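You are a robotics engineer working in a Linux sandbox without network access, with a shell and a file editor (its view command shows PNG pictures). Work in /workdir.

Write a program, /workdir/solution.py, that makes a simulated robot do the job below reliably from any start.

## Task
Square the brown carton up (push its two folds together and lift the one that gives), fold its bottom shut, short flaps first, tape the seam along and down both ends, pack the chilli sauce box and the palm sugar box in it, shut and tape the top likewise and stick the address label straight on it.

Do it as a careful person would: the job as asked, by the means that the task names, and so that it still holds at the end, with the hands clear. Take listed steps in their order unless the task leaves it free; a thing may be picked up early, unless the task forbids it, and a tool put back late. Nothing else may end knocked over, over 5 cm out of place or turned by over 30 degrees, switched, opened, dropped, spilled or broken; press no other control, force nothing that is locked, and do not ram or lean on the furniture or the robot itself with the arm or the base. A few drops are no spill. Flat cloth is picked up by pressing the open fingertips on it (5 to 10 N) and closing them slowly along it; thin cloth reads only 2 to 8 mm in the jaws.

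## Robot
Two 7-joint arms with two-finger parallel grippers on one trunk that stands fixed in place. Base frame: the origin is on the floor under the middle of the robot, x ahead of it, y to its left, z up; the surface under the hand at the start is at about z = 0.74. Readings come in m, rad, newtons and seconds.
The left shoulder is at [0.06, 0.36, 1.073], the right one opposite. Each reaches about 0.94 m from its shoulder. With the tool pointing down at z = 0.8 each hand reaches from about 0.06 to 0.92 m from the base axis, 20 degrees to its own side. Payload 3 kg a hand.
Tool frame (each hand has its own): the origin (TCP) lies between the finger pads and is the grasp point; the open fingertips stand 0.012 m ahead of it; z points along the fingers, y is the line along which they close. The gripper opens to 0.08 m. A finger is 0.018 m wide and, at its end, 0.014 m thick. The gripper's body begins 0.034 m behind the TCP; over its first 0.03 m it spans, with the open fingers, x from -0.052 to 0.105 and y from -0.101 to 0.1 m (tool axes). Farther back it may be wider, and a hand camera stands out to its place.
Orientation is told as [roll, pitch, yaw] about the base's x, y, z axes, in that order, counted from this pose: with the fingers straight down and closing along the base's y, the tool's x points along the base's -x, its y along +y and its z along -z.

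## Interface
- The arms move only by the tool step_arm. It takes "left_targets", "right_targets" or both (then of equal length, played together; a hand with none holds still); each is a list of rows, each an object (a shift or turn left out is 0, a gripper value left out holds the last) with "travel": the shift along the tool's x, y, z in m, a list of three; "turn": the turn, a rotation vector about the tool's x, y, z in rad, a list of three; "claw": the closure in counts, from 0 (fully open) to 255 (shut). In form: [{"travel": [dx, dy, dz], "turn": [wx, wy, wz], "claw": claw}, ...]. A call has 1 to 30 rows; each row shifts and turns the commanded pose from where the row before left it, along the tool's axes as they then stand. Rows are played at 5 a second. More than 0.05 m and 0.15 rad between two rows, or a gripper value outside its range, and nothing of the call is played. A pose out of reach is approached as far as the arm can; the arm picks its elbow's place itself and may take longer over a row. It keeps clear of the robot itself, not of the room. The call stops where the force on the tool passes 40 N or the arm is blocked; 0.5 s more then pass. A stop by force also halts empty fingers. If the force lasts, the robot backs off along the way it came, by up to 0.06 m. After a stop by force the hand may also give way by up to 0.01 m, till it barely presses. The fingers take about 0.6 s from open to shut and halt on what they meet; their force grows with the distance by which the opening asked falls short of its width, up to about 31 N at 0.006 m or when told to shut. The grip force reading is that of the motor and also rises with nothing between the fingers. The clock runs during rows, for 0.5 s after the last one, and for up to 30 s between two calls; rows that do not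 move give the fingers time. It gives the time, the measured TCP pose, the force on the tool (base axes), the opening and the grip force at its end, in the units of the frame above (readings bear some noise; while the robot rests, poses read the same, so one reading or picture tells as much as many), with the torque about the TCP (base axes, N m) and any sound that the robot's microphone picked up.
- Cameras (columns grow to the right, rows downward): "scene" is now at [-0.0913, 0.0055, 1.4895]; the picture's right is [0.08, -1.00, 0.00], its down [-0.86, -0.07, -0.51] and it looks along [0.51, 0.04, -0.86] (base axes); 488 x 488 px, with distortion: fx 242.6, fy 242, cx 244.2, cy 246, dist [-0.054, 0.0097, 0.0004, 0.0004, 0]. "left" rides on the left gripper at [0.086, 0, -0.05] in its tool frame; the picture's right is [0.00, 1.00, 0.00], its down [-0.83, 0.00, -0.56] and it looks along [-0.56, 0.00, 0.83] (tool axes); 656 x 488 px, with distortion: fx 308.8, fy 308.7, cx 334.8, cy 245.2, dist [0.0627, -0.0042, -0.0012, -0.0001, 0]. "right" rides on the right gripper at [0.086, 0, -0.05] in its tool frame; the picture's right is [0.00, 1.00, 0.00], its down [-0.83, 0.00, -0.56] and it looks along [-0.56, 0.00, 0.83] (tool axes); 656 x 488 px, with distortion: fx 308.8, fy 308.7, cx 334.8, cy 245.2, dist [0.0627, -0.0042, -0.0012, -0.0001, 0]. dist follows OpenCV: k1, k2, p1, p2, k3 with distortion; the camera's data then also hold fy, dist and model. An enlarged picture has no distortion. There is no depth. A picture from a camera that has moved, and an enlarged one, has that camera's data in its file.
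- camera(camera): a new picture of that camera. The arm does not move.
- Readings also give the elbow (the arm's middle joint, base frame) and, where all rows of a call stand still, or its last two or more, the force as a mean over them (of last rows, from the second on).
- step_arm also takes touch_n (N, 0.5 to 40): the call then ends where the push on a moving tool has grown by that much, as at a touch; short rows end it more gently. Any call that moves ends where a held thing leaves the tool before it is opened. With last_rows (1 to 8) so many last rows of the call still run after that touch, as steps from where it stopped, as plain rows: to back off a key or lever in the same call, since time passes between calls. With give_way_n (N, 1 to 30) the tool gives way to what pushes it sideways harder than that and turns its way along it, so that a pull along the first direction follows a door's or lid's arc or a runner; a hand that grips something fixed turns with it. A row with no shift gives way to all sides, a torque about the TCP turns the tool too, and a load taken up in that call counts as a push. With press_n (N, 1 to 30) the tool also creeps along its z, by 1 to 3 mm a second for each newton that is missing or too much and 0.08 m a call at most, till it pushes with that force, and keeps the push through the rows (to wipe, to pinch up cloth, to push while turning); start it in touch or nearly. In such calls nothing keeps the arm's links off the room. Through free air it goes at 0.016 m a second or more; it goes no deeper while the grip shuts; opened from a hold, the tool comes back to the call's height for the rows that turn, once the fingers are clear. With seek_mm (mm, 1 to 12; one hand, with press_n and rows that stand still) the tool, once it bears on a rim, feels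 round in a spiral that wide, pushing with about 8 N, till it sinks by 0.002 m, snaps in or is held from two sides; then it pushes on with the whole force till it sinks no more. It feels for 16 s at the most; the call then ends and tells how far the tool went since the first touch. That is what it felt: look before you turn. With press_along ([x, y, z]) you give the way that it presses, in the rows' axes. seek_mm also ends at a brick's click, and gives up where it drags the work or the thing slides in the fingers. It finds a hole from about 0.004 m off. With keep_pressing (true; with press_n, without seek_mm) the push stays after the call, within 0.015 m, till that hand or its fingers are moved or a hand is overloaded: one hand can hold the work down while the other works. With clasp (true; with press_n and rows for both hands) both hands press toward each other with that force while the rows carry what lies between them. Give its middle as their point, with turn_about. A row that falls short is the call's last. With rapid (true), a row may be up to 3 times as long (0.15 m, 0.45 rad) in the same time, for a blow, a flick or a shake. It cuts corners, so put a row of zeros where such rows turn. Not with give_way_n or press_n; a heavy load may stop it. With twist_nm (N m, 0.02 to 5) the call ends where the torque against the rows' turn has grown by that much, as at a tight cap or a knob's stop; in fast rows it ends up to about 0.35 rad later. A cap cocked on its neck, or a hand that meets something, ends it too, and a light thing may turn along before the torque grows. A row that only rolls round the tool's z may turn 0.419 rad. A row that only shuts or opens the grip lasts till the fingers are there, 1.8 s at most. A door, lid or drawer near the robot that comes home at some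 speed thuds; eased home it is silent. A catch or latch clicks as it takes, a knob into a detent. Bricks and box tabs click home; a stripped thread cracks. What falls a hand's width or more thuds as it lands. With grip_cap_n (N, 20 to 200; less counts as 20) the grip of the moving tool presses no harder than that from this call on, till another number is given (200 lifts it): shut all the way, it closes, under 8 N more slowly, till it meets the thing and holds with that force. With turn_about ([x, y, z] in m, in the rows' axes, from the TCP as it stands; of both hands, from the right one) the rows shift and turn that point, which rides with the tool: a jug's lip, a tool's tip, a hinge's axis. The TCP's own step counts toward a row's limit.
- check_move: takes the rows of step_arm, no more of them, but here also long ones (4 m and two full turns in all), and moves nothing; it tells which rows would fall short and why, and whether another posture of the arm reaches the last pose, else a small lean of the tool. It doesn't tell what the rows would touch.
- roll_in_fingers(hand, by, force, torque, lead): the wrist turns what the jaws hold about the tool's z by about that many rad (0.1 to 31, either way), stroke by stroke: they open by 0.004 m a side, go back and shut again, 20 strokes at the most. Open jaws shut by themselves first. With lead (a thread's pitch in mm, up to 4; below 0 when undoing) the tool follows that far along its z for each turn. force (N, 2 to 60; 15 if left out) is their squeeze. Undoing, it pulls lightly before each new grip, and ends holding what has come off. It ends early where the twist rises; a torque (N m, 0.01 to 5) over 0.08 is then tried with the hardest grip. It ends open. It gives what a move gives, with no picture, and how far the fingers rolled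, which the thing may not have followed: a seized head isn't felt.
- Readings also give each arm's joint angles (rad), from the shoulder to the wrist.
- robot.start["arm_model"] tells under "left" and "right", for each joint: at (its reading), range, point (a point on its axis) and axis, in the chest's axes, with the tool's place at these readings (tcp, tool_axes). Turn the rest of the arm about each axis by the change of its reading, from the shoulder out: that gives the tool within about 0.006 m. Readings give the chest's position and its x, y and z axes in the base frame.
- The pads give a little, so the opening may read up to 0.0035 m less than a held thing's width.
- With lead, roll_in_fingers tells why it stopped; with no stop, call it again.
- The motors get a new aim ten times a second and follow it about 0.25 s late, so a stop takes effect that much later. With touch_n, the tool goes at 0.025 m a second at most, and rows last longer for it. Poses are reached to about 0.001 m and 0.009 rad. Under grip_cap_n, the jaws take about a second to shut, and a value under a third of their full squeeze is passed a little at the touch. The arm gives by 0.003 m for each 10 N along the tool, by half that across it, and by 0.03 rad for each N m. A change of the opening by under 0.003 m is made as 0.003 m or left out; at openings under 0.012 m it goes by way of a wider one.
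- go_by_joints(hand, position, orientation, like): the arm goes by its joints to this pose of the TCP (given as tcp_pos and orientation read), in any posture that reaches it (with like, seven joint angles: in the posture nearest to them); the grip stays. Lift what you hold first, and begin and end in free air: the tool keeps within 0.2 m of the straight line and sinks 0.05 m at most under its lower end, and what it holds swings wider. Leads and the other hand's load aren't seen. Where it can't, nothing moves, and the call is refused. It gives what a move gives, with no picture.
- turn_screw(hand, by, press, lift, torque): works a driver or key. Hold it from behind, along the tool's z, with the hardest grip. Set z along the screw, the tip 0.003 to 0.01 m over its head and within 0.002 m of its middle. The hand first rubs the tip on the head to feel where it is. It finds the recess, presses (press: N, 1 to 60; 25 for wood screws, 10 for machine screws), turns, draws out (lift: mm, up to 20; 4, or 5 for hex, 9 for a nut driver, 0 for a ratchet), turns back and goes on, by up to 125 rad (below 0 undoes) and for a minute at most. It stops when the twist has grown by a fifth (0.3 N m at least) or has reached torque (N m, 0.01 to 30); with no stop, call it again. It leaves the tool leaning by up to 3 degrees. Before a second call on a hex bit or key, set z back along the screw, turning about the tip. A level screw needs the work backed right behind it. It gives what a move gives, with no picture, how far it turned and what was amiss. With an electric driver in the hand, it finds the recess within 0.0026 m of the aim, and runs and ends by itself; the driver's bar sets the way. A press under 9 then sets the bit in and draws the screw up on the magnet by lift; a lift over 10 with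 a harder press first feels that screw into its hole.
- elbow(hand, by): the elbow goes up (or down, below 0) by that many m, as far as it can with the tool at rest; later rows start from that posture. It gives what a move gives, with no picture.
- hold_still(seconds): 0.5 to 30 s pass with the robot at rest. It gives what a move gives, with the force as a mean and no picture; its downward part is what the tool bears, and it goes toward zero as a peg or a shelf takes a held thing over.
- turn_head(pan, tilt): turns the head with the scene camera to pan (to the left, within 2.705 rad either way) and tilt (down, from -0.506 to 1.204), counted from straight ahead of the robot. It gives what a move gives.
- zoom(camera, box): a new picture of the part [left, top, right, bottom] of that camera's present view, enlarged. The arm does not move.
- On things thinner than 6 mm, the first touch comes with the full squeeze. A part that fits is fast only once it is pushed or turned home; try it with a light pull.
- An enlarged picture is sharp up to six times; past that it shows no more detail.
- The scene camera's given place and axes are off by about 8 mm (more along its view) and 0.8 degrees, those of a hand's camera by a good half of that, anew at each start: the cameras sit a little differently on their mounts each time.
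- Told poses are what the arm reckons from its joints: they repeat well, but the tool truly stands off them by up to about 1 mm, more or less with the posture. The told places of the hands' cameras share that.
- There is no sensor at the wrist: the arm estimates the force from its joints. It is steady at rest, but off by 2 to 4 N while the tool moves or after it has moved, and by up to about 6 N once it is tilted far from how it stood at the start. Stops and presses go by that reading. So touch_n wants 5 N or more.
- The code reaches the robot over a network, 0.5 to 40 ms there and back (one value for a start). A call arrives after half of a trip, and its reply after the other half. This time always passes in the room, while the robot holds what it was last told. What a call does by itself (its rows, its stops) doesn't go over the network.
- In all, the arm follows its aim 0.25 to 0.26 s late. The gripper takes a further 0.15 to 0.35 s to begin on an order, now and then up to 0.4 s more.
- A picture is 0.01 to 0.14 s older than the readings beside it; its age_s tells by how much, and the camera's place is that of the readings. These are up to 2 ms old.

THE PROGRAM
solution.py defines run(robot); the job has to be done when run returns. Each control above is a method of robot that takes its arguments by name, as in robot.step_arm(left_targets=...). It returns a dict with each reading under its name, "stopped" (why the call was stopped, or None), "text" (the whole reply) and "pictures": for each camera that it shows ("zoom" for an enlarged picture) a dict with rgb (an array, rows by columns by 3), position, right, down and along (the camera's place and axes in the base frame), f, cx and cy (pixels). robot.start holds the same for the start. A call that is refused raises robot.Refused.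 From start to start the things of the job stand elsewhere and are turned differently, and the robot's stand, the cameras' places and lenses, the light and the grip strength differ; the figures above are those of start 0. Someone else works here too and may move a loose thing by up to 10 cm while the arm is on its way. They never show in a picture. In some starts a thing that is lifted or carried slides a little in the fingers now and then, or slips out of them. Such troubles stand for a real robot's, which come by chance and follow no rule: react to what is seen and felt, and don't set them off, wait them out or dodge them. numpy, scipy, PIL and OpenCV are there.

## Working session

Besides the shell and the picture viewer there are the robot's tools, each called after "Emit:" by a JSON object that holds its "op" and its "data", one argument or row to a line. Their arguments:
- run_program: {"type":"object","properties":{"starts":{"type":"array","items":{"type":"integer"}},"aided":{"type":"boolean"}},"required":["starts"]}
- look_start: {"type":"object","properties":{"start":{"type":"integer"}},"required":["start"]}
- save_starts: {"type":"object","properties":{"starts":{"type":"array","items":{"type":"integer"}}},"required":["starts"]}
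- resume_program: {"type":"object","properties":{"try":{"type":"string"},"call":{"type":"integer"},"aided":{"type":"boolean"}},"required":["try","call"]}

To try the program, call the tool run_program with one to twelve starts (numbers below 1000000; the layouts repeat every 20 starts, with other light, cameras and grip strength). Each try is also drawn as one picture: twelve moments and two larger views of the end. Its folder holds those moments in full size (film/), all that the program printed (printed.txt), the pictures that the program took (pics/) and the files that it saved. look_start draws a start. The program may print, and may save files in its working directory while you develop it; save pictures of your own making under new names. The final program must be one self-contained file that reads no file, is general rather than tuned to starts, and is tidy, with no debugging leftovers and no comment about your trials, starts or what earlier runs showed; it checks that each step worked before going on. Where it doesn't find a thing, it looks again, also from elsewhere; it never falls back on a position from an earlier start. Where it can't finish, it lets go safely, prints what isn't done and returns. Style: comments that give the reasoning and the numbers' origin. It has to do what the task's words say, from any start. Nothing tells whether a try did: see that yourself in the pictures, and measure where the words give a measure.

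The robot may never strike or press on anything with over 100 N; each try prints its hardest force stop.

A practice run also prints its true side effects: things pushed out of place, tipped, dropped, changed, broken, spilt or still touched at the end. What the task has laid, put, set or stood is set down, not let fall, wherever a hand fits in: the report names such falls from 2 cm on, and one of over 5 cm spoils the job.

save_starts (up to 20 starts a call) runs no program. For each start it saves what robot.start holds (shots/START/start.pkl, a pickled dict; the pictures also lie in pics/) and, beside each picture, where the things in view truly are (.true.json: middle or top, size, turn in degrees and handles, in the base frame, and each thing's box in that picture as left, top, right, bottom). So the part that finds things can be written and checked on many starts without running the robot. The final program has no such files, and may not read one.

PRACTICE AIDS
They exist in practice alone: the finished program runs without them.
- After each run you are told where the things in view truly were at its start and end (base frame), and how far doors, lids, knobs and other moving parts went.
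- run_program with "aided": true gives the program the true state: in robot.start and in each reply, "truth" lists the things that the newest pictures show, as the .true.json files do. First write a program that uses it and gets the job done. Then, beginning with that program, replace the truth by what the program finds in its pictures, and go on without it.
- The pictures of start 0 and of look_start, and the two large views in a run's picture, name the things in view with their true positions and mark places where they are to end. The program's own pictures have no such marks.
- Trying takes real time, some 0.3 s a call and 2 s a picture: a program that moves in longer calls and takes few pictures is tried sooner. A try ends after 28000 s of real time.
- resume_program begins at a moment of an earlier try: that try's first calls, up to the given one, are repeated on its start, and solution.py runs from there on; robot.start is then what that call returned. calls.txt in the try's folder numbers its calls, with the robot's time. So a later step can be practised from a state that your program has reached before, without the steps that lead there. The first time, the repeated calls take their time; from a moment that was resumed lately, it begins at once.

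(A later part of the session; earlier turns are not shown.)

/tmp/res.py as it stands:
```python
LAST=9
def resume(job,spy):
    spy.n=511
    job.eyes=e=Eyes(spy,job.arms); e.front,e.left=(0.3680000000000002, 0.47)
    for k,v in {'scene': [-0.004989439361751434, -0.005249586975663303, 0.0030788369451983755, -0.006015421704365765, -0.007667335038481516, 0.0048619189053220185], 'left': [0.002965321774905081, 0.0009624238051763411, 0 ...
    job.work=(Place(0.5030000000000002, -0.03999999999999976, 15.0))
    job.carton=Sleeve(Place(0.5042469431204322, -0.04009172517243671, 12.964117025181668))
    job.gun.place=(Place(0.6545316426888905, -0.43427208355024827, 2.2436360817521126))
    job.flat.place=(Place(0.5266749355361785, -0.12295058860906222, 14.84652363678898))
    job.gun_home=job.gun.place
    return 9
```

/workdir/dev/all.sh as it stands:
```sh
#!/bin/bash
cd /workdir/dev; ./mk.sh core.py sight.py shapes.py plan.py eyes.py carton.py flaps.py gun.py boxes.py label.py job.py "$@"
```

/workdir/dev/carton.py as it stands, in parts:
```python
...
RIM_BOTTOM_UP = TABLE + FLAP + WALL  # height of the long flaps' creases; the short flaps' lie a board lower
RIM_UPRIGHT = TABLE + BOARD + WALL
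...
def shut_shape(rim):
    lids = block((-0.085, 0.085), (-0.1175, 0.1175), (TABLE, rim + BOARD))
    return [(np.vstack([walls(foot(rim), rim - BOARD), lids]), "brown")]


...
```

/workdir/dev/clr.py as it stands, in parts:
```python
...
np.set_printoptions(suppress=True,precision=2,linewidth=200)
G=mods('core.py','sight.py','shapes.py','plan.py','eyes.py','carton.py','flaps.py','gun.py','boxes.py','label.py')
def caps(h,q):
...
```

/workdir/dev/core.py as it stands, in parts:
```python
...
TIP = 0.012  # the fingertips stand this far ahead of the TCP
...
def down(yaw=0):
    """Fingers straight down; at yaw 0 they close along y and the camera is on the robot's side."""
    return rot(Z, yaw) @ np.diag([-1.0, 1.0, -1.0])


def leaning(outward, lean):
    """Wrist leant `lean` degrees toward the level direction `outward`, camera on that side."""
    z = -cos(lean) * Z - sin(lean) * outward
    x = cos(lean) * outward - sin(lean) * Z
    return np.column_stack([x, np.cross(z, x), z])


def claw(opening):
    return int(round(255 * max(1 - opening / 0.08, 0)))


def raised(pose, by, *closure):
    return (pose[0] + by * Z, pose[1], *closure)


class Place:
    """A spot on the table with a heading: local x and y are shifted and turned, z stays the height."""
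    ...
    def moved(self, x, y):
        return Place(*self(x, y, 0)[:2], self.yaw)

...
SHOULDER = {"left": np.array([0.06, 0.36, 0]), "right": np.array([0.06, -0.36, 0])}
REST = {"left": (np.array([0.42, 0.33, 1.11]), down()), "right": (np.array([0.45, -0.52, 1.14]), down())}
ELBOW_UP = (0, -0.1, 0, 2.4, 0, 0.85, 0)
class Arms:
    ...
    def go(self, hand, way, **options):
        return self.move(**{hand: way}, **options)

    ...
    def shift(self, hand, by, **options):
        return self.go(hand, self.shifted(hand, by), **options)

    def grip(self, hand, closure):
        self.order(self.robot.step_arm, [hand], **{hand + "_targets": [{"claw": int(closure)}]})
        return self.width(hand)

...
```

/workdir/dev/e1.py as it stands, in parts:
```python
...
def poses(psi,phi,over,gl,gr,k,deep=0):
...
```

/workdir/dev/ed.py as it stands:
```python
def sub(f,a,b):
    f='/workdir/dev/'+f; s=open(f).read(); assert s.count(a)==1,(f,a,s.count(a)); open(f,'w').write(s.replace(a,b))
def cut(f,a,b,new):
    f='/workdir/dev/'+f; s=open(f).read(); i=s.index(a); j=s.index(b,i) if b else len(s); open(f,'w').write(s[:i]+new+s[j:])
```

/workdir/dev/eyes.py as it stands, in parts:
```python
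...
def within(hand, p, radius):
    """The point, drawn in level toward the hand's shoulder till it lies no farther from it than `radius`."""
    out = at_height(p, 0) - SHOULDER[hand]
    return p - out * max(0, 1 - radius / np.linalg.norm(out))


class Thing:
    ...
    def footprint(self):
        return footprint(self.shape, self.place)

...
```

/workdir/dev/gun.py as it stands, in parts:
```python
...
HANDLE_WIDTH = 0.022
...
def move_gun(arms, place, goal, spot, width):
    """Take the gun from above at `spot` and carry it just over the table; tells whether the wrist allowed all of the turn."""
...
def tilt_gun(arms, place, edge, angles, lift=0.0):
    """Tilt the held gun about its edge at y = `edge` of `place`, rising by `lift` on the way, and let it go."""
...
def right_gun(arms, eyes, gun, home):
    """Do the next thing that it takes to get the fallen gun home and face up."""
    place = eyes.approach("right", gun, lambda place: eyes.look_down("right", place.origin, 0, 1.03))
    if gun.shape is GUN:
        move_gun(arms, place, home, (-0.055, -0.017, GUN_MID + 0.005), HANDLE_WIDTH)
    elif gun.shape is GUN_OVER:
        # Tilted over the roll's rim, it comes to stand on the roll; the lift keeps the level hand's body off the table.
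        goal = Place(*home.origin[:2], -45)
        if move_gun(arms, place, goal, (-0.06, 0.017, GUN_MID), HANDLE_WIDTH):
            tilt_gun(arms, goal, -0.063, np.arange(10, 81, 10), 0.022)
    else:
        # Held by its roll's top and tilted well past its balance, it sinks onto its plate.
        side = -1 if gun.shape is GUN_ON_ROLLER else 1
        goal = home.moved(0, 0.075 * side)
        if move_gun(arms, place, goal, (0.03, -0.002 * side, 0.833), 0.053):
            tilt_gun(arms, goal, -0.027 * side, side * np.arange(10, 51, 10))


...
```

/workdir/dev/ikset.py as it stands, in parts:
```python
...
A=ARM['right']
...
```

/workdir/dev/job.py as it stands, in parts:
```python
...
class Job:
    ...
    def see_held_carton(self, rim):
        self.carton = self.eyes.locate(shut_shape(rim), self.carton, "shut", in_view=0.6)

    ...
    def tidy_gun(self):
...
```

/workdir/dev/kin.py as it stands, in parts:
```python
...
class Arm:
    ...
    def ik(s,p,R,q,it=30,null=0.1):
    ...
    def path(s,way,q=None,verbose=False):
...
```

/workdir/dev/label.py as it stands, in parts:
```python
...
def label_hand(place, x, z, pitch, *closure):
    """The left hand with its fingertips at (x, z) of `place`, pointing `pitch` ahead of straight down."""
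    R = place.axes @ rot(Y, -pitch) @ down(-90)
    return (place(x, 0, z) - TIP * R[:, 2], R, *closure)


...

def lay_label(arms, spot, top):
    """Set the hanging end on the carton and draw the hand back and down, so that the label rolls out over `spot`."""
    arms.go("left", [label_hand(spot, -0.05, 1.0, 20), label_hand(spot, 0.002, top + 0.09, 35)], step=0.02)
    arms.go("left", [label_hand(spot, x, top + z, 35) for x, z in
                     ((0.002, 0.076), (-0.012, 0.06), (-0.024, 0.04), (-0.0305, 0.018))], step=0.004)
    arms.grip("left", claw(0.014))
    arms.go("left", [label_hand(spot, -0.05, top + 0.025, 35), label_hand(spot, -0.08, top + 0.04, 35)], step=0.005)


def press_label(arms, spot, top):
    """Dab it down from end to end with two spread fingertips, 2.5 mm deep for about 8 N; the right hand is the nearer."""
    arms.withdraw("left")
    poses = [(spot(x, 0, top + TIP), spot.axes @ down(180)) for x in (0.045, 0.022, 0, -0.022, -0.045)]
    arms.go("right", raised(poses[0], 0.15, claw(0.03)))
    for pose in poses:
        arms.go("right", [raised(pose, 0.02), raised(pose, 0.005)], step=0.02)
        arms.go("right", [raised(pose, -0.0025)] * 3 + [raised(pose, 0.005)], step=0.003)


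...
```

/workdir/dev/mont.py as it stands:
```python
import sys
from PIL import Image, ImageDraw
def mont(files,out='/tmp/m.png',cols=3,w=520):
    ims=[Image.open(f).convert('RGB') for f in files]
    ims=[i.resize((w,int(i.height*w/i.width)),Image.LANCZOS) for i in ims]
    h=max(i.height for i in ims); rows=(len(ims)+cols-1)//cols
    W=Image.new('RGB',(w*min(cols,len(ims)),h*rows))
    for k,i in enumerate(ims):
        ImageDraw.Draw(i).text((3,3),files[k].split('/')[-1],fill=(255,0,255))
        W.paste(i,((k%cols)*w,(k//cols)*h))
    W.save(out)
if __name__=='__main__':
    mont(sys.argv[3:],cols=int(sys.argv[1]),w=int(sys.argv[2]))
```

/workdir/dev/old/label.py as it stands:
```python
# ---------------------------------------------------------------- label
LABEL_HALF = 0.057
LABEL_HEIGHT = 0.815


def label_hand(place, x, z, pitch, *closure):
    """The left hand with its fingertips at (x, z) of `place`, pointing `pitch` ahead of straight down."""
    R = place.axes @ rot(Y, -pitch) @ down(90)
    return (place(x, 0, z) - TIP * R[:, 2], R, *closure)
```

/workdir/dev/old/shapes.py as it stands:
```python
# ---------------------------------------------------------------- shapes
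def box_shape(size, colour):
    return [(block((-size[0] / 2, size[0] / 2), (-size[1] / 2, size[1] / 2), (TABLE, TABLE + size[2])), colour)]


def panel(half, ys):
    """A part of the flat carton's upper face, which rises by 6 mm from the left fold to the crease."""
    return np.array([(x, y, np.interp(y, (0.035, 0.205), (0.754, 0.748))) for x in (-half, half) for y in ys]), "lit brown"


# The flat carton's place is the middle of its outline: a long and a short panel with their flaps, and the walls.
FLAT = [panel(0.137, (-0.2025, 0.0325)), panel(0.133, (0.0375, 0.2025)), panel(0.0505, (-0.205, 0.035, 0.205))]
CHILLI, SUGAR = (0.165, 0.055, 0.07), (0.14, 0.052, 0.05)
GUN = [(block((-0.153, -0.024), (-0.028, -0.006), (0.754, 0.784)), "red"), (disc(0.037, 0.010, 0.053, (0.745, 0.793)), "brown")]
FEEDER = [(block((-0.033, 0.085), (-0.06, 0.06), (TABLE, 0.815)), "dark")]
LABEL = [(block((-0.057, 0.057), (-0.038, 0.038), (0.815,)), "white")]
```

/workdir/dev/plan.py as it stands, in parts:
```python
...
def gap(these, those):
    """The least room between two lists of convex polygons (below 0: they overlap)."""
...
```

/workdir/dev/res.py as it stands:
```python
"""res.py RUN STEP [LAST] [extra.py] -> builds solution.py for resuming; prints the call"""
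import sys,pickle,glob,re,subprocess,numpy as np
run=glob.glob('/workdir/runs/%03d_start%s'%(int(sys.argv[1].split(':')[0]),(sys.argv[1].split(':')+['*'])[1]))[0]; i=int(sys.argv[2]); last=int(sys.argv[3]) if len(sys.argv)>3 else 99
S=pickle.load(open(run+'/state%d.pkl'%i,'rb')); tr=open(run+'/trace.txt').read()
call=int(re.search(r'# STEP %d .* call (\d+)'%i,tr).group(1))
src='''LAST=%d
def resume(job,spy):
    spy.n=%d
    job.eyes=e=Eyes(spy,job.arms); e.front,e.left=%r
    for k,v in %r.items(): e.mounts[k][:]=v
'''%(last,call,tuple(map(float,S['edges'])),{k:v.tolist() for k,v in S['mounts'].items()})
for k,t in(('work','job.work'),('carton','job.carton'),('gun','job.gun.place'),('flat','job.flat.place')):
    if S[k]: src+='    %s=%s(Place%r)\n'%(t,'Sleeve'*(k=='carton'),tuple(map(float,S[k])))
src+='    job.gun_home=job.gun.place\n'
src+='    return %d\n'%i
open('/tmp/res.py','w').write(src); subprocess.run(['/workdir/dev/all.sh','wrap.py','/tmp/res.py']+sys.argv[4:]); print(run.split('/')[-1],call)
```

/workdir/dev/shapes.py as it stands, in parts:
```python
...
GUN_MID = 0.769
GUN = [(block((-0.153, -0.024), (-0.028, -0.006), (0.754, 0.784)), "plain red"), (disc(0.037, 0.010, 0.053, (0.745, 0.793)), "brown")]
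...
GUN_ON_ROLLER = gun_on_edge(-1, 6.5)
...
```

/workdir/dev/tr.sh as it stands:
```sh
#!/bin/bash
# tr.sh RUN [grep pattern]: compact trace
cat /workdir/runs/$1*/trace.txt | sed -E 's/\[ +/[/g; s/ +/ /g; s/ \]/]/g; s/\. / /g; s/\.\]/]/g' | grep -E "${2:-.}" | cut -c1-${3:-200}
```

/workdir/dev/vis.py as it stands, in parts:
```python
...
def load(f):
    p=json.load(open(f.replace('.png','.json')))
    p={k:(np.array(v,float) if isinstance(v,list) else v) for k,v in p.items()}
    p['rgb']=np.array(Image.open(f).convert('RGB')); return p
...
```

View /tmp/m.png

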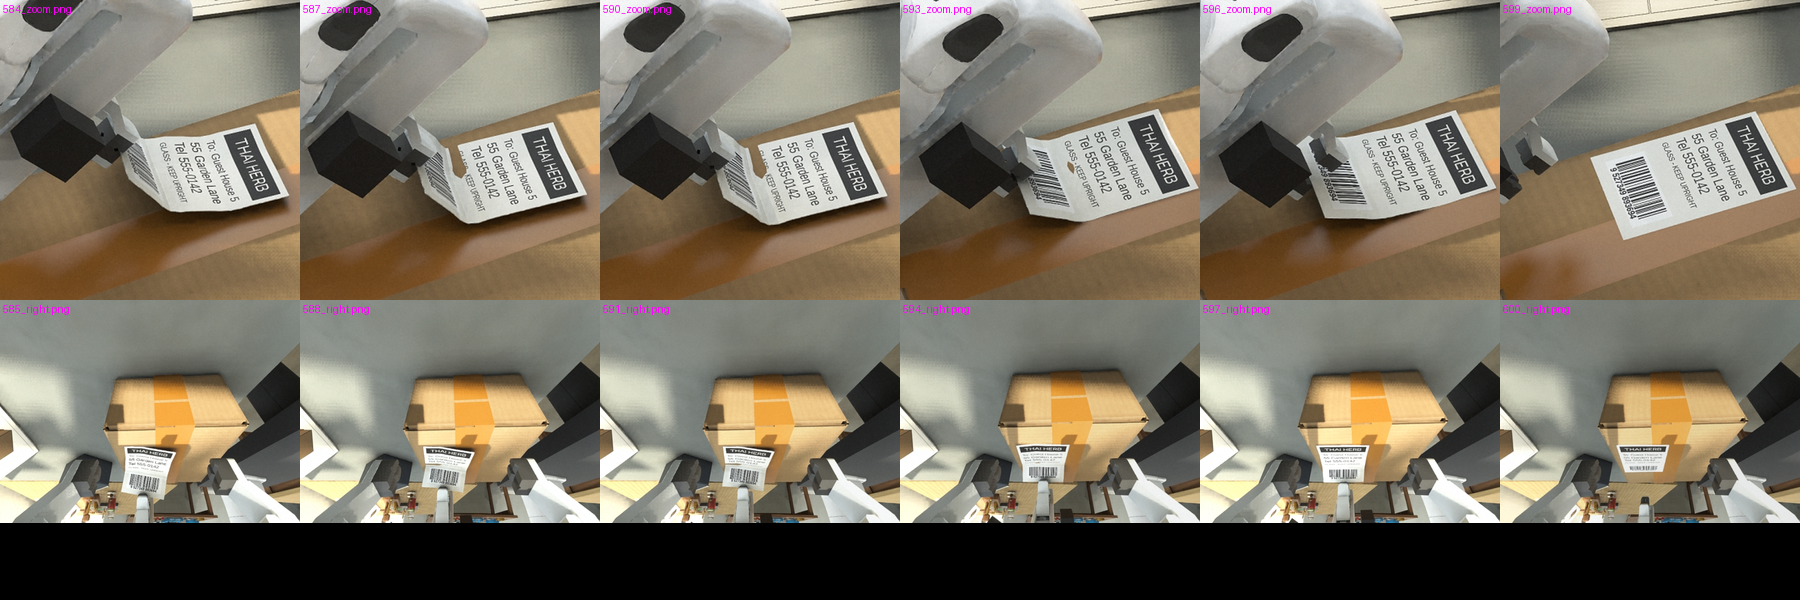

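```bash
cd /workdir/dev && cp label.py old/label_v1.py && python3 - <<'EOF'
from ed import *
cut('label.py','def lay_label','def press_label','''def lay_label(arms, spot, top):
    """Set the hanging end on the carton and draw the hand back and down, so that the label rolls out over `spot`."""
    arms.go("left", [label_hand(spot, -0.05, 1.0, 20), label_hand(spot, 0.002, top + 0.09, 35)], step=0.02)
    arms.go("left", [label_hand(spot, x, top + z, 35) for x, z in
                     ((0.002, 0.076), (-0.012, 0.06), (-0.024, 0.04), (-0.0305, 0.018))], step=0.004)
    # Its glue holds on the left finger too, so the right hand keeps the laid end down.  Leaning by 30 degrees, it
    # clears the left hand by 25 mm, and its fingertips' lower edges stand 4.5 mm under their middle.
    R = spot.axes @ leaning(X, 30)
    pose = (spot(0.045, 0, top + 0.0045) - TIP * R[:, 2], R)
    with suppress(Blocked):
        arms.go("right", [(pose[0] - back * R[:, 2], R, claw(0.03)) for back in (0.2, 0.02)])
        arms.go("right", raised(pose, -0.0025), step=0.004)
    arms.grip("left", claw(0.014))
    arms.go("left", [label_hand(spot, -0.05, top + 0.025, 35), label_hand(spot, -0.08, top + 0.04, 35)], step=0.005)
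    arms.shift("right", 0.02 * Z, step=0.01)


''')
sub('label.py','''    arms.go("right", raised(poses[0], 0.15, claw(0.03)))
''','')
sub('label.py','2.5 mm deep for about 8 N; the right hand is the nearer."""','2.5 mm deep for about 8 N."""')
EOF
cat > /tmp/x1.py <<'EOF'
SNAP.add('lay_label')
EOF
python3 res.py 113:607 9 99 /tmp/x1.py
```

```text
1800 /workdir/solution.py
113_start607 511
```

Emit:
{"op": "resume_program", "data": {
  "try": "113_start607",
  "call": 511,
  "aided": true
}}

```text
start 607: the program ran to its end; ended at 995 s after 43 calls; force stops 0; side effects: none; picture: runs/120_start607/film.png
truly, at the start (base frame, m): brown carton middle [0.541, -0.046, 0.742], turned -89.0 degrees; chilli sauce box middle [0.477, 0.157, 0.775], turned -4.0 degrees; brown carton inside top [0.496, -0.046, 0.828], turned -89.0 degrees; palm sugar box middle [0.494, 0.284, 0.765], turned 49.0 degrees; address label middle [0.669, 0.27, 0.815], turned -125.0 degrees; brown carton front top flap middle [0.634, -0.044, 0.742], turned to 0.0 degrees (shut 90.0, open 0.0); brown carton back top flap middle [0.637, -0.214, 0.752], turned to 0.0 degrees (shut 90.0, open 0.0); brown carton left top flap middle [0.63, -0.009, 0.749], turned to 0.0 degrees (shut 90.0, open 0.0); brown carton back wall middle [0.543, -0.216, 0.752], turned to 178.0 degrees (shut 90.0, open 0.0); brown carton left wall middle [0.54, -0.011, 0.749], turned to 2.0 degrees (shut 90.0, open 0.0); label feeder middle [0.691, 0.255, 0.777], turned -125.0 degrees; brown carton left bottom flap middle [0.45, -0.012, 0.749], turned to 0.0 degrees (shut 90.0, open 0.0); brown carton front bottom flap middle [0.447, -0.047, 0.742], turned to 0.0 degrees (shut 90.0, open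 0.0); leaflet middle [0.917, -0.047, 0.873], turned -90.0 degrees; brown carton back bottom flap middle [0.449, -0.217, 0.752], turned to 0.0 degrees (shut 90.0, open 0.0)
truly, at the end (base frame, m): brown carton middle [0.586, -0.017, 0.792], turned -77.0 degrees; address label middle [0.55, -0.035, 0.845], turned -167.0 degrees; brown carton left top flap middle [0.485, 0.038, 0.839], turned to 89.8 degrees (shut 90.0, open 0.0); brown carton left wall middle [0.474, 0.079, 0.792], turned to 88.6 degrees (shut 90.0, open 0.0); label feeder middle [0.691, 0.255, 0.777], turned -125.0 degrees; red tape gun middle [0.653, -0.433, 0.769], turned 3.0 degrees
truly, parts that move: brown carton front top flap turns from 90 (shut) to 0 (open) degrees: 0 at the start, 0 to 90.1 on the way, 90 at the end; brown carton back top flap turns from 90 (shut) to 0 (open) degrees: 0 at the start, 0 to 90.1 on the way, 90 at the end; brown carton left top flap turns from 90 (shut) to 0 (open) degrees: 0 at the start, 0 to 89.8 on the way, 89.8 at the end; brown carton back wall turns from 90 (shut) to 0 (open) degrees: 178 at the start, 91.4 to 178 on the way, 91.4 at the end; brown carton left wall turns from 90 (shut) to 0 (open) degrees: 2 at the start, 2 to 88.6 on the way, 88.6 at the end; brown carton left bottom flap turns from 90 (shut) to 0 (open) degrees: 0 at the start, 0 to 0 on the way, 0 at the end; brown carton front bottom flap turns from 90 (shut) to 0 (open) degrees: 0 at the start, 0 to 0 on the way, 0 at the end; brown carton back bottom flap turns from 90 (shut) to 0 (open) degrees: 0 at the start, 0 to 0 on the way, 0 at the end
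label slant 0.06261879550847027
done t=994 calls 554 real 92
```

```bash
cd /workdir && R=$(ls -d runs/* | tail -1); dev/tr.sh $(basename $R) "lay_label|press_label" 140 | head -14; rm -f /tmp/m.png; python3 dev/mont.py 4 400 $(ls $R/pics/*zoom.png | tail -8)
```

```text
525 948 step lay_label:1446 l[0.548 -0.025 0.945] F[-2 -2 0] w0.0001 q[-0.6 0.9 1.2 2.2 -1 0.4 -1.8] 
527 952 step lay_label:1447 l[0.54 0.005 0.876] F[0 -2 11] w0.0001 q[-0.6 0.9 1.1 2.2 -1.1 0.2 -1.8] 
529 957 step lay_label:1454 r[0.562 -0.091 0.876] F[0 -2 1] w0.0301 q[0.3 0.4 0.1 2.2 0.8 0.7 -2] 
531 959 step lay_label:1455 r[0.56 -0.082 0.86] F[-2 -4 10] w0.0302 q[0.3 0.4 0.2 2.2 0.8 0.6 -2] 
533 961 step lay_label:1456 l[0.54 0.005 0.876] F[-2 -1 1] w0.0141 q[-0.6 0.9 1.1 2.2 -1.1 0.2 -1.7] 
535 964 step lay_label:1457 l[0.528 0.054 0.895] F[-1 -1 -2] w0.0141 q[-0.8 0.9 1.2 2.3 -1 0.2 -1.8] 
537 965 step lay_label:1458 r[0.56 -0.081 0.876] F[-0 -0 0] w0.0301 q[0.3 0.4 0.2 2.2 0.8 0.7 -2] 
539 967 step press_label withdraw:265 l[0.475 0.192 1.12] F[-1 0 1] w0.0141 q[-1.6 1.2 2 2.5 -0.7 0.9 -2] 
540 972 go_b press_label withdraw:268 l[0.42 0.33 1.11] F[-1 -1 -1] w0.0141 q[0 -0.6 0 2.6 0 1.2 0.1] 
541 973 step press_label:1466 r[0.56 -0.075 0.862] F[0 -2 0] w0.0301 q[0.6 0.4 -0.1 2.1 0.1 0.6 -1.3] 
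542 976 step press_label:1467 r[0.559 -0.075 0.861] F[0 -1 -0] w0.0301 q[0.6 0.4 -0.1 2.1 0.1 0.6 -1.3] 
543 977 step press_label:1466 r[0.553 -0.052 0.861] F[-0 -2 1] w0.0301 q[0.6 0.4 -0.1 2.1 0.1 0.6 -1.3] 
544 979 step press_label:1467 r[0.554 -0.053 0.861] F[0 -2 1] w0.0301 q[0.6 0.4 -0.1 2.1 0.1 0.6 -1.3] 
545 980 step press_label:1466 r[0.549 -0.031 0.861] F[1 -3 1] w0.0301 q[0.7 0.4 -0.1 2.1 0 0.6 -1.2] 
```

View /tmp/m.png

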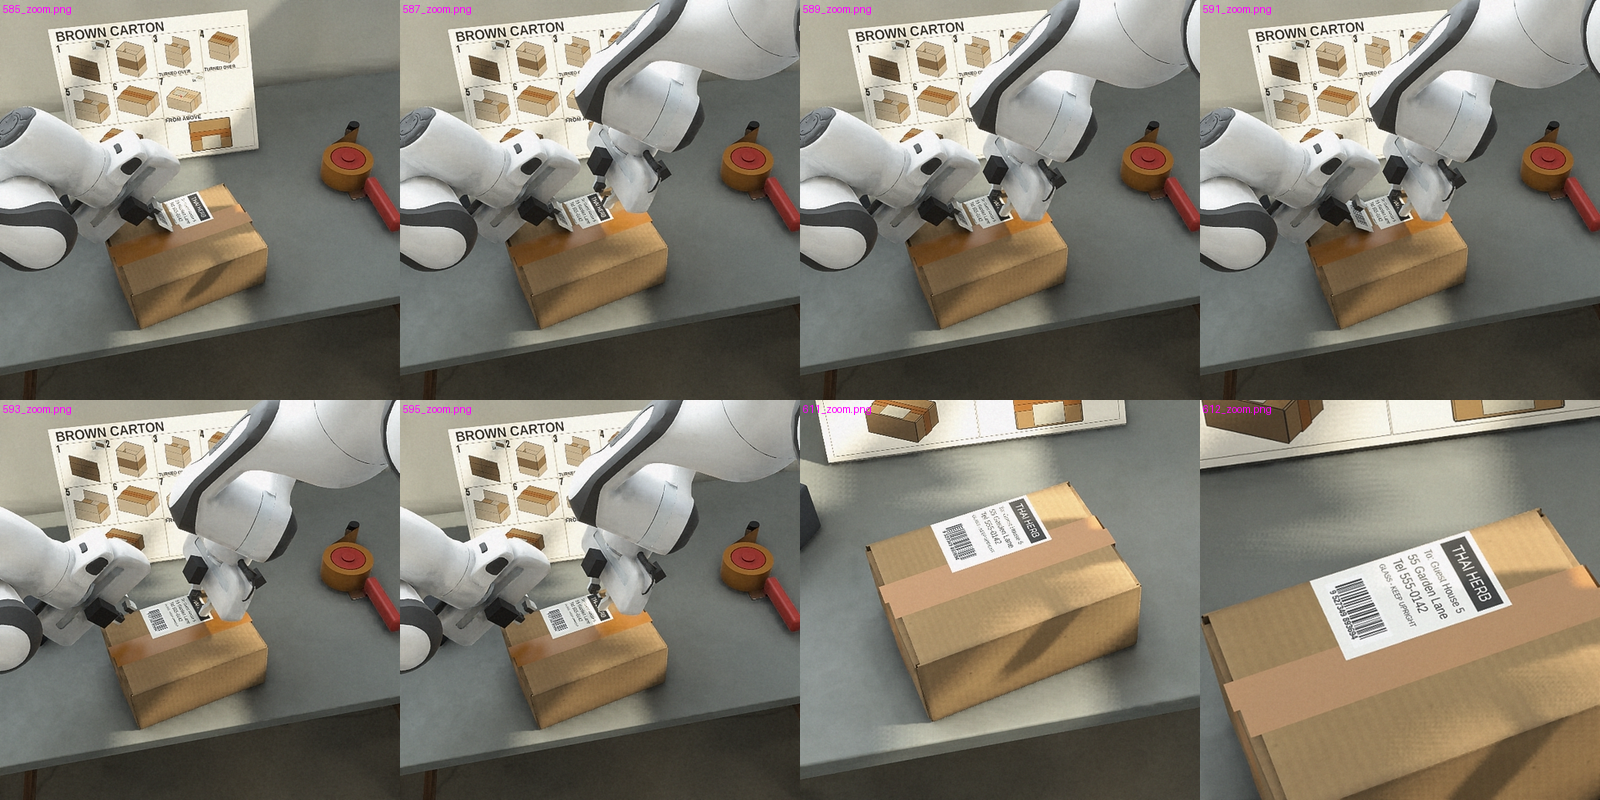

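```bash
cd /workdir/dev && python3 - <<'EOF'
from ed import *
sub('label.py','(-0.024, 0.04), (-0.0305, 0.018))','(-0.024, 0.04), (-0.03, 0.022))')
EOF
cat kin.py ikset.py lib.py; python3 -c "
import pickle,numpy as np
L=pickle.load(open('layouts.pkl','rb')); print(type(L)); 
k=list(L)[0] if isinstance(L,dict) else 0; print(L[k]); W=pickle.load(open('works.pkl','rb')); print(str(W)[:300]); E=pickle.load(open('edges.pkl','rb')); print(str(E)[:200])"; ./tr.sh 113_start706 "" 170 | sed -n '/^255 /,/^285 /p'
```

```text
import numpy as np, pickle, sys
sys.path.insert(0,'/workdir/dev')
from base import *
class Arm:
    def __init__(s,m,chest=np.array([0,0,1.073])):
        s.q0=np.array(m['at']); s.lim=np.array(m['range']); s.pt=np.array(m['point'])+chest
        s.ax=np.array([unit(a) for a in m['axis']]); s.tcp=np.array(m['tcp'])+chest; s.R=np.array(m['tool_axes']).T
        u,_,v=np.linalg.svd(s.R); s.R=u@v
    def fk(s,q):
        R=np.eye(3);t=np.zeros(3);P=[];A=[]
        Rs=Rot.from_rotvec(s.ax*(q-s.q0)[:,None]).as_matrix()
        for i in range(7):
            P.append(R@s.pt[i]+t);A.append(R@s.ax[i])
            t=t+R@(s.pt[i]-Rs[i]@s.pt[i]);R=R@Rs[i]
        return R@s.tcp+t,R@s.R,np.array(P),np.array(A)
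    def ik(s,p,R,q,it=30,null=0.1):
        q=q.copy(); mid=s.lim.mean(1); half=(s.lim[:,1]-s.lim[:,0])/2
        for k in range(it):
            p0,Ra,P,A=s.fk(q)
            e=np.r_[p-p0,0.3*Rot.from_matrix(R@Ra.T).as_rotvec()]
            J=np.r_[np.cross(A,p0-P).T,0.3*A.T]
            Ji=J.T@np.linalg.inv(J@J.T+1e-4*np.eye(6))
            u=(q-mid)/half
            g=-null*u**5/half*(k<it-6)*3
            dq=Ji@e+(np.eye(7)-Ji@J)@g
            q=np.clip(q+dq*min(1,0.3/max(1e-9,np.abs(dq).max())),s.lim[:,0],s.lim[:,1])
            if k>8 and np.linalg.norm(e)<1e-4 and np.abs(dq).max()<2e-3: break
        p0,Ra,P,A=s.fk(q)
        return q,np.linalg.norm(p-p0)+0.3*Rot.from_matrix(R@Ra.T).magnitude()
    def margin(s,q): return np.minimum(q-s.lim[:,0],s.lim[:,1]-q)
    def path(s,way,q=None,verbose=False):
        q=s.q0.copy() if q is None else q; p0,Ra,_,_=s.fk(q); worst=0; mm=np.ones(7)*9; out=[]
        for p,R in [w[:2] for w in way]:
            rv=Rot.from_matrix(Ra.T@R).as_rotvec(); n=int(max(np.linalg.norm(p-p0)/0.06,np.linalg.norm(rv)/0.25))+1; w=0
            for j in range(1,n+1):
                q,e=s.ik(p0+(p-p0)*j/n,Ra@Rot.from_rotvec(rv*j/n).as_matrix(),q); w=max(w,e); mm=np.minimum(mm,s.margin(q))
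            p0,Ra=p,R; out.append((w,q.copy())); worst=max(worst,w)
            if verbose: print('  p',np.round(p,3),'err %.3f'%w,'q',np.round(q,2),'elbow',np.round(s.fk(q)[2][3],2))
        return worst,mm,out
D=pickle.load(open('/workdir/shots/4/start.pkl','rb'))
ARM={h:Arm(D['arm_model'][h]) for h in('left','right')}
from lib import *
from kin import ARM
G=mods('core.py','sight.py','shapes.py','plan.py','eyes.py','carton.py','flaps.py','gun.py'); globals().update({k:v for k,v in G.items() if not k.startswith('__')})
L=pickle.load(open('layouts.pkl','rb')); W=pickle.load(open('works.pkl','rb')); np.set_printoptions(precision=2,suppress=True,linewidth=200)
def way2(gun,carton,grip,px,py):
    toe=gun(*GUN_TOE[:2],TABLE+.0005); a=carton.local(toe); way=[]
    for pitch, swing, back, lift in (
            (0, 0, 0, 0), (10, 0, 0.3, 0), (18, 0.03, 0.7, 0), (26, 0.08, 1, 0), (33, 0.15, 1, 0), (40, 0.23, 1, 0), (48, 0.31, 1, 0), (55, 0.4, 1, 0),
            (62, 0.48, 1, 0), (69, 0.56, 1, 0.001), (76, 0.68, 1, 0.008), (83, 0.82, 1, 0.02), (90, 1, 1, 0.04)):
        axes = rot(Z, gun.yaw + swing * (carton.yaw + 180 - gun.yaw)) @ rot(Y, pitch); s=np.clip((pitch-18)/50,0,1)
        way.append(grip.hand(GUN_TOE, carton(a[0]+back*(px-a[0]),a[1]+s*(py-a[1]),a[2]+lift), axes))
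    return way
def roll(carton,rim,pts): return carton.way([Grip().hand(ROLLER, np.array([0, y, rim + 2 * BOARD + z]),np.column_stack([(0, -sin(lean), -cos(lean)), (0, -cos(lean), sin(lean)), -X])) for y,z,lean in pts])
A=ARM['right']
if __name__=='__main__':
  for i in (0,1,2,6,7,10,12,14,17,19):
    gun=Place(*L[i]['gun']); c=Place(*W[i][1]); print(i,gun,c)
    for name,way in [('old',raising_way(gun,c.yaw,Grip()))]+[(p,way2(gun,c,Grip(),*p)) for p in((0.03,-.25),(0.08,-0.28))]:
        q,e=A.ik(*raised(way[0],.25),np.array(GUN_POSTURE),it=60,null=0)
        w,m,out=A.path([raised(way[0],.1)]+way+roll(c,RIM_UPRIGHT,[(-.166,-.04,-30),(-.14,-.04,-62)]),q)
        print('   ',name,'err %.3f'%w,m,'elbow y max %.2f'%max(A.fk(o[1])[2][3][1] for o in out),'zmin %.2f'%min(A.fk(o[1])[2][3][2] for o in out))
import json,glob,pickle,sys,time
import numpy as np, cv2
from PIL import Image
def mods(*fs):
    G={}
    exec(compile('\n\n'.join(open('/workdir/dev/'+f).read() for f in fs),'mods','exec'),G); return G
def data(f):
    p=json.load(open(f.replace('.png','.json'))); p={k:(np.array(v,float) if isinstance(v,list) else v) for k,v in p.items()}
    p['rgb']=np.array(Image.open(f).convert('RGB')); return p
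def things(pat): return {t['name']:t for f in sorted(glob.glob(pat))[::-1] for t in json.load(open(f))['things']}
def tile(ims,cols,out='/tmp/m.png'):
    h=max(i.shape[0] for i in ims); w=max(i.shape[1] for i in ims); ims=[np.pad(i,((0,h-i.shape[0]),(0,w-i.shape[1]),(0,0))) for i in ims]
    ims+=[ims[0]*0]*(-len(ims)%cols); Image.fromarray(np.vstack([np.hstack(ims[i:i+cols]) for i in range(0,len(ims),cols)])).save(out)
def draw(G,d,pic,shape,place,k=1,im=None,reach=0.004):
    if im is None: im=cv2.resize(d['rgb'],None,fx=k,fy=k,interpolation=cv2.INTER_CUBIC)
    P,_,_=G['outline'](pic,shape,place); e=G['Edges'](pic,shape,place,reach)
    for px,c in((pic.project(place.points(P)),(0,255,255)),(e.pixels,(255,0,255))):
        for u in px: cv2.circle(im,tuple(int(v) for v in ((u+.5)*k-.5)*16),12,c,-1,cv2.LINE_AA,4)
    return im
<class 'dict'>
{'flat': (0.43, -0.037, 22.0), 'chilli': (0.462, 0.191, 8.0), 'sugar': (0.472, 0.337, -175.0), 'label': (0.646, 0.199, -26.0), 'gun': (0.589, -0.509, 16.0), 'edge': (0.3, 0.48), 'leaflet': (0.78, -0.174, -3.0)}
{0: ((0.646, 0.199, -26.0), (np.float64(0.45), np.float64(-0.08), 15)), 1: ((0.673, 0.227, -8.0), (np.float64(0.515), np.float64(-0.08), 15)), 2: ((0.79, 0.13, -20.0), (np.float64(0.595), np.float64(-0.08), 15)), 3: ((0.725, 0.105, 0.0), (np.float64(0.555), np.float64(-0.08), 15)), 4: ((0.725, 0.105
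{0: (np.float64(0.29600000000000015), np.float64(0.48)), 1: (np.float64(0.39400000000000024), np.float64(0.48)), 2: (np.float64(0.4660000000000003), np.float64(0.428)), 3: (np.float64(0.43600000000000
255 443 step lay_strip roll:1250 r[0.732 -0.42 0.973] F[-1 -1 -3] w0.0218 q[-0 0.5 -0.4 1.8 1.6 1.3 -1.1] 
256 444 step lay_strip roll:1250 r[0.731 -0.418 0.973] F[-1 -0 -4] w0.0218 q[-0 0.5 -0.4 1.8 1.6 1.3 -1.1] 
257 445 step lay_strip roll:1250 r[0.731 -0.418 0.972] F[0 -2 -3] w0.0218 q[-0 0.5 -0.4 1.8 1.6 1.3 -1.1] 
258 446 step lay_strip roll:1250 r[0.73 -0.418 0.972] F[1 -4 -4] w0.0221 q[-0 0.5 -0.4 1.9 1.6 1.3 -1.1] heard: rip
259 448 step lay_strip roll:1250 r[0.73 -0.417 1.012] F[2 -4 -5] w0.0221 q[-0 0.5 -0.4 1.9 1.6 1.3 -1.1] heard: rip, rip
260 450 step lay_strip roll:1250 r[0.715 -0.377 1.084] F[-2 -2 0] w0.0000 q[0.1 0.2 -0.4 2 1.4 1 -1.1] stopped in row 6 (right hand): the held thing left the tool; the co
261 452 step strip release:252 r[0.715 -0.377 1.084] F[-2 -2 0] w0.0795 q[0.1 0.2 -0.4 2 1.4 1 -1.1] 
262 452 step strip tidy_gun:1614 r[0.715 -0.377 1.084] F[-2 -2 0] w0.0795 q[0.1 0.2 -0.4 2 1.4 1 -1.1] 
263 454 step tidy_gun withdraw:265 r[0.582 -0.448 1.12] F[-2 0 1] w0.0795 q[0 -0.2 -0.5 2.3 1.2 1.1 -1.1] 
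264 456 go_b tidy_gun withdraw:268 r[0.45 -0.52 1.139] F[0 0 -0] w0.0795 q[-0.3 -0.4 -0.1 2.3 -0 1.2 -0.4] 
265 zoom find guesses:707 scene
266 camera guesses pictures:699 scene
267 zoom find guesses:713 scene
268 zoom find guesses:713 scene
269 zoom find guesses:713 scene
270 zoom find guesses:713 scene
271 zoom find guesses:713 scene
272 zoom find guesses:713 scene
273 zoom find guesses:713 scene
274 zoom find guesses:713 scene
# find gun (0.7980, -0.4396, 125.8 deg) 0.33
275 470 step approach look_down:690 r[0.68 -0.44 1.03] F[-2 -0 0] w0.0795 q[-0.2 0.3 0 1.8 -0 1.1 -0.1] 
276 camera approach look_down:691 right
# approach gun (0.7989, -0.4381, 126.1 deg) err 1.1 -1.8 1.1 0.93
277 475 step right_gun move_gun:1206 r[0.783 -0.414 0.878] F[-0 -2 2] w0.0795 q[-0.3 0.8 0.3 1.4 -0.2 1 -2.2] 
278 478 step right_gun move_gun:1208 r[0.783 -0.414 0.833] F[-1 -1 2] w0.0795 q[-0.3 0.9 0.2 1.4 -0.2 0.9 -2.1] 
279 480 step right_gun move_gun:1208 r[0.783 -0.414 0.832] F[-0 -1 2] w0.0541 q[-0.3 0.9 0.2 1.4 -0.2 0.9 -2.1] 
280 485 step right_gun move_gun:1214 r[0.775 -0.501 0.845] F[-1 0 -4] w0.0541 q[-0.1 0.8 -0.1 1.4 0.1 0.9 -0.4] 
281 486 step right_gun move_gun:1215 r[0.775 -0.501 0.833] F[-0 0 -2] w0.0541 q[-0.1 0.9 -0.1 1.4 0.1 0.9 -0.4] 
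282 489 step right_gun tilt_gun:1222 r[0.784 -0.554 0.832] F[-1 1 -3] w0.0541 q[-0.4 1.4 0.1 0.4 0.3 1.6 -0.6] 
283 490 step strip tidy_gun:1614 r[0.784 -0.554 0.832] F[-1 -0 0] w0.0799 q[-0.4 1.4 0.1 0.4 0.3 1.6 -0.6] 
284 491 step tidy_gun withdraw:265 r[0.782 -0.553 0.952] F[-1 -1 -1] w0.0799 q[-0.4 1.2 0.1 0.4 0.3 1.8 -0.5] 
285 493 step tidy_gun withdraw:265 r[0.617 -0.536 1.12] F[-1 0 1] w0.0799 q[-0.6 0.3 0.1 1.6 0.4 1.6 -0.7] 
```

```bash
cd /workdir/dev && cat > tiltset.py <<'EOF'
from ikset import *
class Fake:
    def __init__(s): s.aim={'right':REST['right']}; s.way=[]
    def go(s,h,way,**k):
        way=way if isinstance(way,list) else [way]; s.way+=way; s.aim[h]=way[-1][:2]
    def grip(s,h,c): return s.w
    def shift(s,h,by,**k): s.go(h,(s.aim[h][0]+by,s.aim[h][1]))
E=pickle.load(open('edges.pkl','rb'))
for i in range(20):
    home=Place(*L[i]['gun']); c=Place(*W[i][1]); print(i,home,'%.2f'%np.linalg.norm(home.origin-SHOULDER['right']),end=' ')
    for rad in (0.9,0.62,0.57):
        print('|',end=' ')
        for kind in (1,-1,0):
            a=Fake()
            if kind: 
                g=home.moved(0,0.075*kind); g=Place(*within('right',g.origin,rad)[:2],g.yaw); a.w=0.053
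                move_gun(a,home,g,(0.03,-0.002*kind,0.833),0.053); tilt_gun(a,g,-0.027*kind,kind*np.arange(10,51,10))
            else:
                g=Place(*within('right',home.origin,rad)[:2],-45); a.w=HANDLE_WIDTH
                move_gun(a,home,g,(-0.06,0.017,GUN_MID),HANDLE_WIDTH); tilt_gun(a,g,-0.063,np.arange(10,81,10),0.022)
            q,e=A.ik(*REST['right'],np.array(ELBOW_UP,float),it=60,null=0); w,m,out=A.path(a.way,q)
            room=gap(footprint(GUN,g),footprint(shut_shape(RIM_UPRIGHT),c))
            print('%2.0f/%.1f/%2.0f'%(w*1000,m[3],room*100),end=' ')
    print()
EOF
python3 tiltset.py
```

```text
0 (0.5890, -0.5090, 16.0 deg) 0.55 |  0/0.7/19  0/0.7/34  0/0.5/20 |  0/0.7/19  0/0.7/34  0/0.5/20 |  0/0.7/19  0/0.7/32  0/0.5/20 
1 (0.6950, -0.4850, 22.0 deg) 0.65 | 17/0.5/17  0/0.7/32  0/0.7/18 | 17/0.5/17  0/0.7/28  0/0.7/17 |  0/0.7/16  0/0.6/26  0/0.5/15 
2 (0.6939, -0.5267, 10.9 deg) 0.66 |  0/0.4/20  0/0.7/35  0/0.7/20 |  0/0.6/20  0/0.7/31  0/0.7/19 |  0/0.7/18  0/0.7/28  0/0.5/18 
3 (0.6537, -0.5854, 8.8 deg) 0.64 |  0/0.6/26  0/0.7/41  0/0.7/26 |  0/0.6/26  0/0.7/37  0/0.7/25 |  0/0.7/24  0/0.7/34  0/0.5/22 
4 (0.6240, -0.5710, 10.0 deg) 0.60 |  0/0.7/24  0/0.7/39  0/0.7/24 |  0/0.7/24  0/0.7/37  0/0.7/24 |  0/0.7/24  0/0.7/34  0/0.5/22 
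5 (0.6240, -0.5210, 10.0 deg) 0.59 |  0/0.7/19  0/0.7/34  0/0.6/19 |  0/0.7/19  0/0.7/34  0/0.6/19 |  0/0.7/19  0/0.7/31  0/0.5/18 
6 (0.7749, -0.5593, 10.0 deg) 0.74 | 93/0.4/25  0/0.7/39  0/0.7/24 |  0/0.5/20  0/0.7/29  0/0.7/18 |  0/0.7/17  0/0.7/26  0/0.5/19 
7 (0.6480, -0.4330, 4.0 deg) 0.59 |  0/0.7/16  0/0.7/31  0/0.6/16 |  0/0.7/16  0/0.7/31  0/0.6/16 |  0/0.7/16  0/0.7/29  0/0.5/16 
8 (0.6220, -0.4620, 30.0 deg) 0.57 |  0/0.7/17  0/0.7/32  0/0.5/19 |  0/0.7/17  0/0.7/31  0/0.5/19 |  0/0.7/17  0/0.5/29  0/0.5/19 
9 (0.5740, -0.5710, 10.0 deg) 0.56 |  0/0.7/24  0/0.7/39  0/0.5/24 |  0/0.7/24  0/0.7/39  0/0.5/24 |  0/0.7/24  0/0.6/37  0/0.5/24 
10 (0.6033, -0.6938, 8.9 deg) 0.64 | 26/0.3/36  0/0.7/51  0/0.7/36 | 26/0.3/36  0/0.7/45  0/0.7/35 |  1/0.4/34  0/0.5/41  0/0.6/31 
11 (0.6934, -0.6719, 1.3 deg) 0.71 | 66/0.5/36  0/0.7/51  0/0.7/36 |  4/0.4/33  0/0.7/42  0/0.7/30 |  0/0.7/30  0/0.7/38  0/0.6/27 
12 (0.5690, -0.5640, 7.0 deg) 0.55 |  0/0.7/25  0/0.7/40  0/0.5/25 |  0/0.7/25  0/0.7/40  0/0.5/25 |  0/0.7/25  0/0.7/38  0/0.5/25 
13 (0.5904, -0.6938, 4.0 deg) 0.63 |  1/0.4/36  0/0.7/51  0/0.7/36 |  1/0.4/36  0/0.7/47  0/0.7/36 |  0/0.7/35  0/0.6/43  0/0.6/32 
14 (0.5874, -0.6501, -16.3 deg) 0.60 |  0/0.7/31  0/0.7/45  0/0.7/32 |  0/0.7/31  0/0.7/45  0/0.7/32 |  0/0.7/30  0/0.7/43  0/0.7/30 
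15 (0.6360, -0.5730, 13.0 deg) 0.61 |  0/0.7/24  0/0.7/39  0/0.7/25 |  0/0.7/24  0/0.7/37  0/0.7/25 |  0/0.7/24  0/0.6/34  0/0.5/23 
16 (0.6530, -0.6320, 28.0 deg) 0.65 | 72/0.2/30  0/0.7/45  0/0.7/30 | 72/0.2/30  0/0.5/38  0/0.7/28 | 41/0.4/28  0/0.4/34  0/0.6/25 
17 (0.5740, -0.6450, -8.0 deg) 0.59 |  0/0.7/25  0/0.7/38  0/0.6/23 |  0/0.7/25  0/0.7/38  0/0.6/23 |  0/0.7/25  0/0.7/34  0/0.6/21 
18 (0.6210, -0.5400, 2.0 deg) 0.59 |  0/0.7/24  0/0.7/38  0/0.6/24 |  0/0.7/24  0/0.7/38  0/0.6/24 |  0/0.7/24  0/0.7/35  0/0.5/23 
19 (0.5220, -0.6240, 13.0 deg) 0.53 |  0/0.7/14  0/0.5/29  0/0.5/14 |  0/0.7/14  0/0.5/29  0/0.5/14 |  0/0.7/14  0/0.5/27  0/0.5/14 
```

```bash
cd /workdir/dev && sed -i "s/g=Place(\*within('right',g.origin,rad)\[:2\],g.yaw)/g=Place(*within('right',g.origin,rad)[:2],-15*kind)/; s/(0.9,0.62,0.57)/(0.66,0.62)/; s/for kind in (1,-1,0)/for kind in (1,-1)/" tiltset.py && python3 tiltset.py
```

```text
0 (0.5890, -0.5090, 16.0 deg) 0.55 |  0/0.6/18  0/0.7/34 |  0/0.6/18  0/0.7/34 
1 (0.6950, -0.4850, 22.0 deg) 0.65 |  0/0.7/17  0/0.7/31 |  0/0.7/17  0/0.7/29 
2 (0.6939, -0.5267, 10.9 deg) 0.66 |  0/0.7/20  0/0.7/33 |  0/0.7/20  0/0.7/30 
3 (0.6537, -0.5854, 8.8 deg) 0.64 |  0/0.7/25  0/0.7/39 |  0/0.7/25  0/0.7/36 
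4 (0.6240, -0.5710, 10.0 deg) 0.60 |  0/0.7/24  0/0.7/38 |  0/0.7/24  0/0.7/37 
5 (0.6240, -0.5210, 10.0 deg) 0.59 |  0/0.7/19  0/0.7/33 |  0/0.7/19  0/0.7/33 
6 (0.7749, -0.5593, 10.0 deg) 0.74 |  0/0.7/20  0/0.7/31 |  0/0.7/21  0/0.7/29 
7 (0.6480, -0.4330, 4.0 deg) 0.59 |  0/0.7/15  0/0.7/30 |  0/0.7/15  0/0.7/30 
8 (0.6220, -0.4620, 30.0 deg) 0.57 |  0/0.6/18  0/0.7/32 |  0/0.6/18  0/0.7/32 
9 (0.5740, -0.5710, 10.0 deg) 0.56 |  0/0.7/24  0/0.6/38 |  0/0.7/24  0/0.6/38 
10 (0.6033, -0.6938, 8.9 deg) 0.64 |  0/0.7/36  0/0.7/48 |  0/0.7/36  0/0.6/45 
11 (0.6934, -0.6719, 1.3 deg) 0.71 |  0/0.7/33  0/0.7/44 |  0/0.7/31  0/0.7/41 
12 (0.5690, -0.5640, 7.0 deg) 0.55 |  0/0.7/23  0/0.6/39 |  0/0.7/23  0/0.6/39 
13 (0.5904, -0.6938, 4.0 deg) 0.63 |  0/0.7/35  0/0.7/49 |  0/0.7/35  0/0.6/46 
14 (0.5874, -0.6501, -16.3 deg) 0.60 |  0/0.7/31  0/0.6/45 |  0/0.7/31  0/0.6/45 
15 (0.6360, -0.5730, 13.0 deg) 0.61 |  0/0.7/24  0/0.7/39 |  0/0.7/24  0/0.7/37 
16 (0.6530, -0.6320, 28.0 deg) 0.65 |  0/0.7/28  0/0.7/41 |  0/0.7/28  0/0.7/38 
17 (0.5740, -0.6450, -8.0 deg) 0.59 |  0/0.7/23  0/0.6/37 |  0/0.7/23  0/0.6/37 
18 (0.6210, -0.5400, 2.0 deg) 0.59 |  0/0.7/22  0/0.7/38 |  0/0.7/22  0/0.7/38 
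19 (0.5220, -0.6240, 13.0 deg) 0.53 |  0/0.7/15  0/0.5/28 |  0/0.7/15  0/0.5/28 
```

```bash
cd /workdir/dev && python3 - <<'EOF'
from ed import *
sub('gun.py','''        # Held by its roll's top and tilted well past its balance, it sinks onto its plate.
        side = -1 if gun.shape is GUN_ON_ROLLER else 1
        goal = home.moved(0, 0.075 * side)
''','''        # Held by its roll's top and tilted well past its balance, it sinks onto its plate.  The tilt takes reach,
        # so it is made near the shoulder, and with the wrist going toward the robot.
        side = -1 if gun.shape is GUN_ON_ROLLER else 1
        goal = Place(*within("right", home(0, 0.075 * side, 0), 0.64)[:2], -15 * side)
''')
EOF
cat > /tmp/x1.py <<'EOF'
def extra(job,spy):
    job.gun_home=Place(*HOME); job.gun.place=job.gun_home
    job.tidy_gun(); job.see_held_carton(RIM_BOTTOM_UP); print(job.gun.place, job.gun_home)
EOF
grep -E "find gun|approach gun" ../runs/113_start706/trace.txt | head -8;  echo "HOME=(0.7749,-0.5593,10)" >> /tmp/x1.py; python3 res.py 113:706 3 3 /tmp/x1.py
```

```text
# find gun (0.7590, -0.5772, 10.4 deg) 0.82
# find gun (0.7589, -0.5770, 10.4 deg) 0.83
# find gun (0.7589, -0.5770, 10.4 deg) 0.82
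# find gun (0.7590, -0.5772, 10.4 deg) 0.80
# approach gun (0.7533, -0.5772, 11.5 deg) err -1.7 0.1 0.5 0.82
# find gun (0.7643, -0.5771, 9.9 deg) 0.81
# approach gun (0.7586, -0.5774, 11.0 deg) err -1.5 -0.1 -0.0 0.84
# find gun (0.7980, -0.4396, 125.8 deg) 0.33
1804 /workdir/solution.py
113_start706 176
```

```bash
cd /workdir/dev && sed -i 's/HOME=.*/HOME=(0.759,-0.577,10.4)/' /tmp/x1.py && python3 res.py 113:706 3 3 /tmp/x1.py
```

```text
1804 /workdir/solution.py
113_start706 176
```

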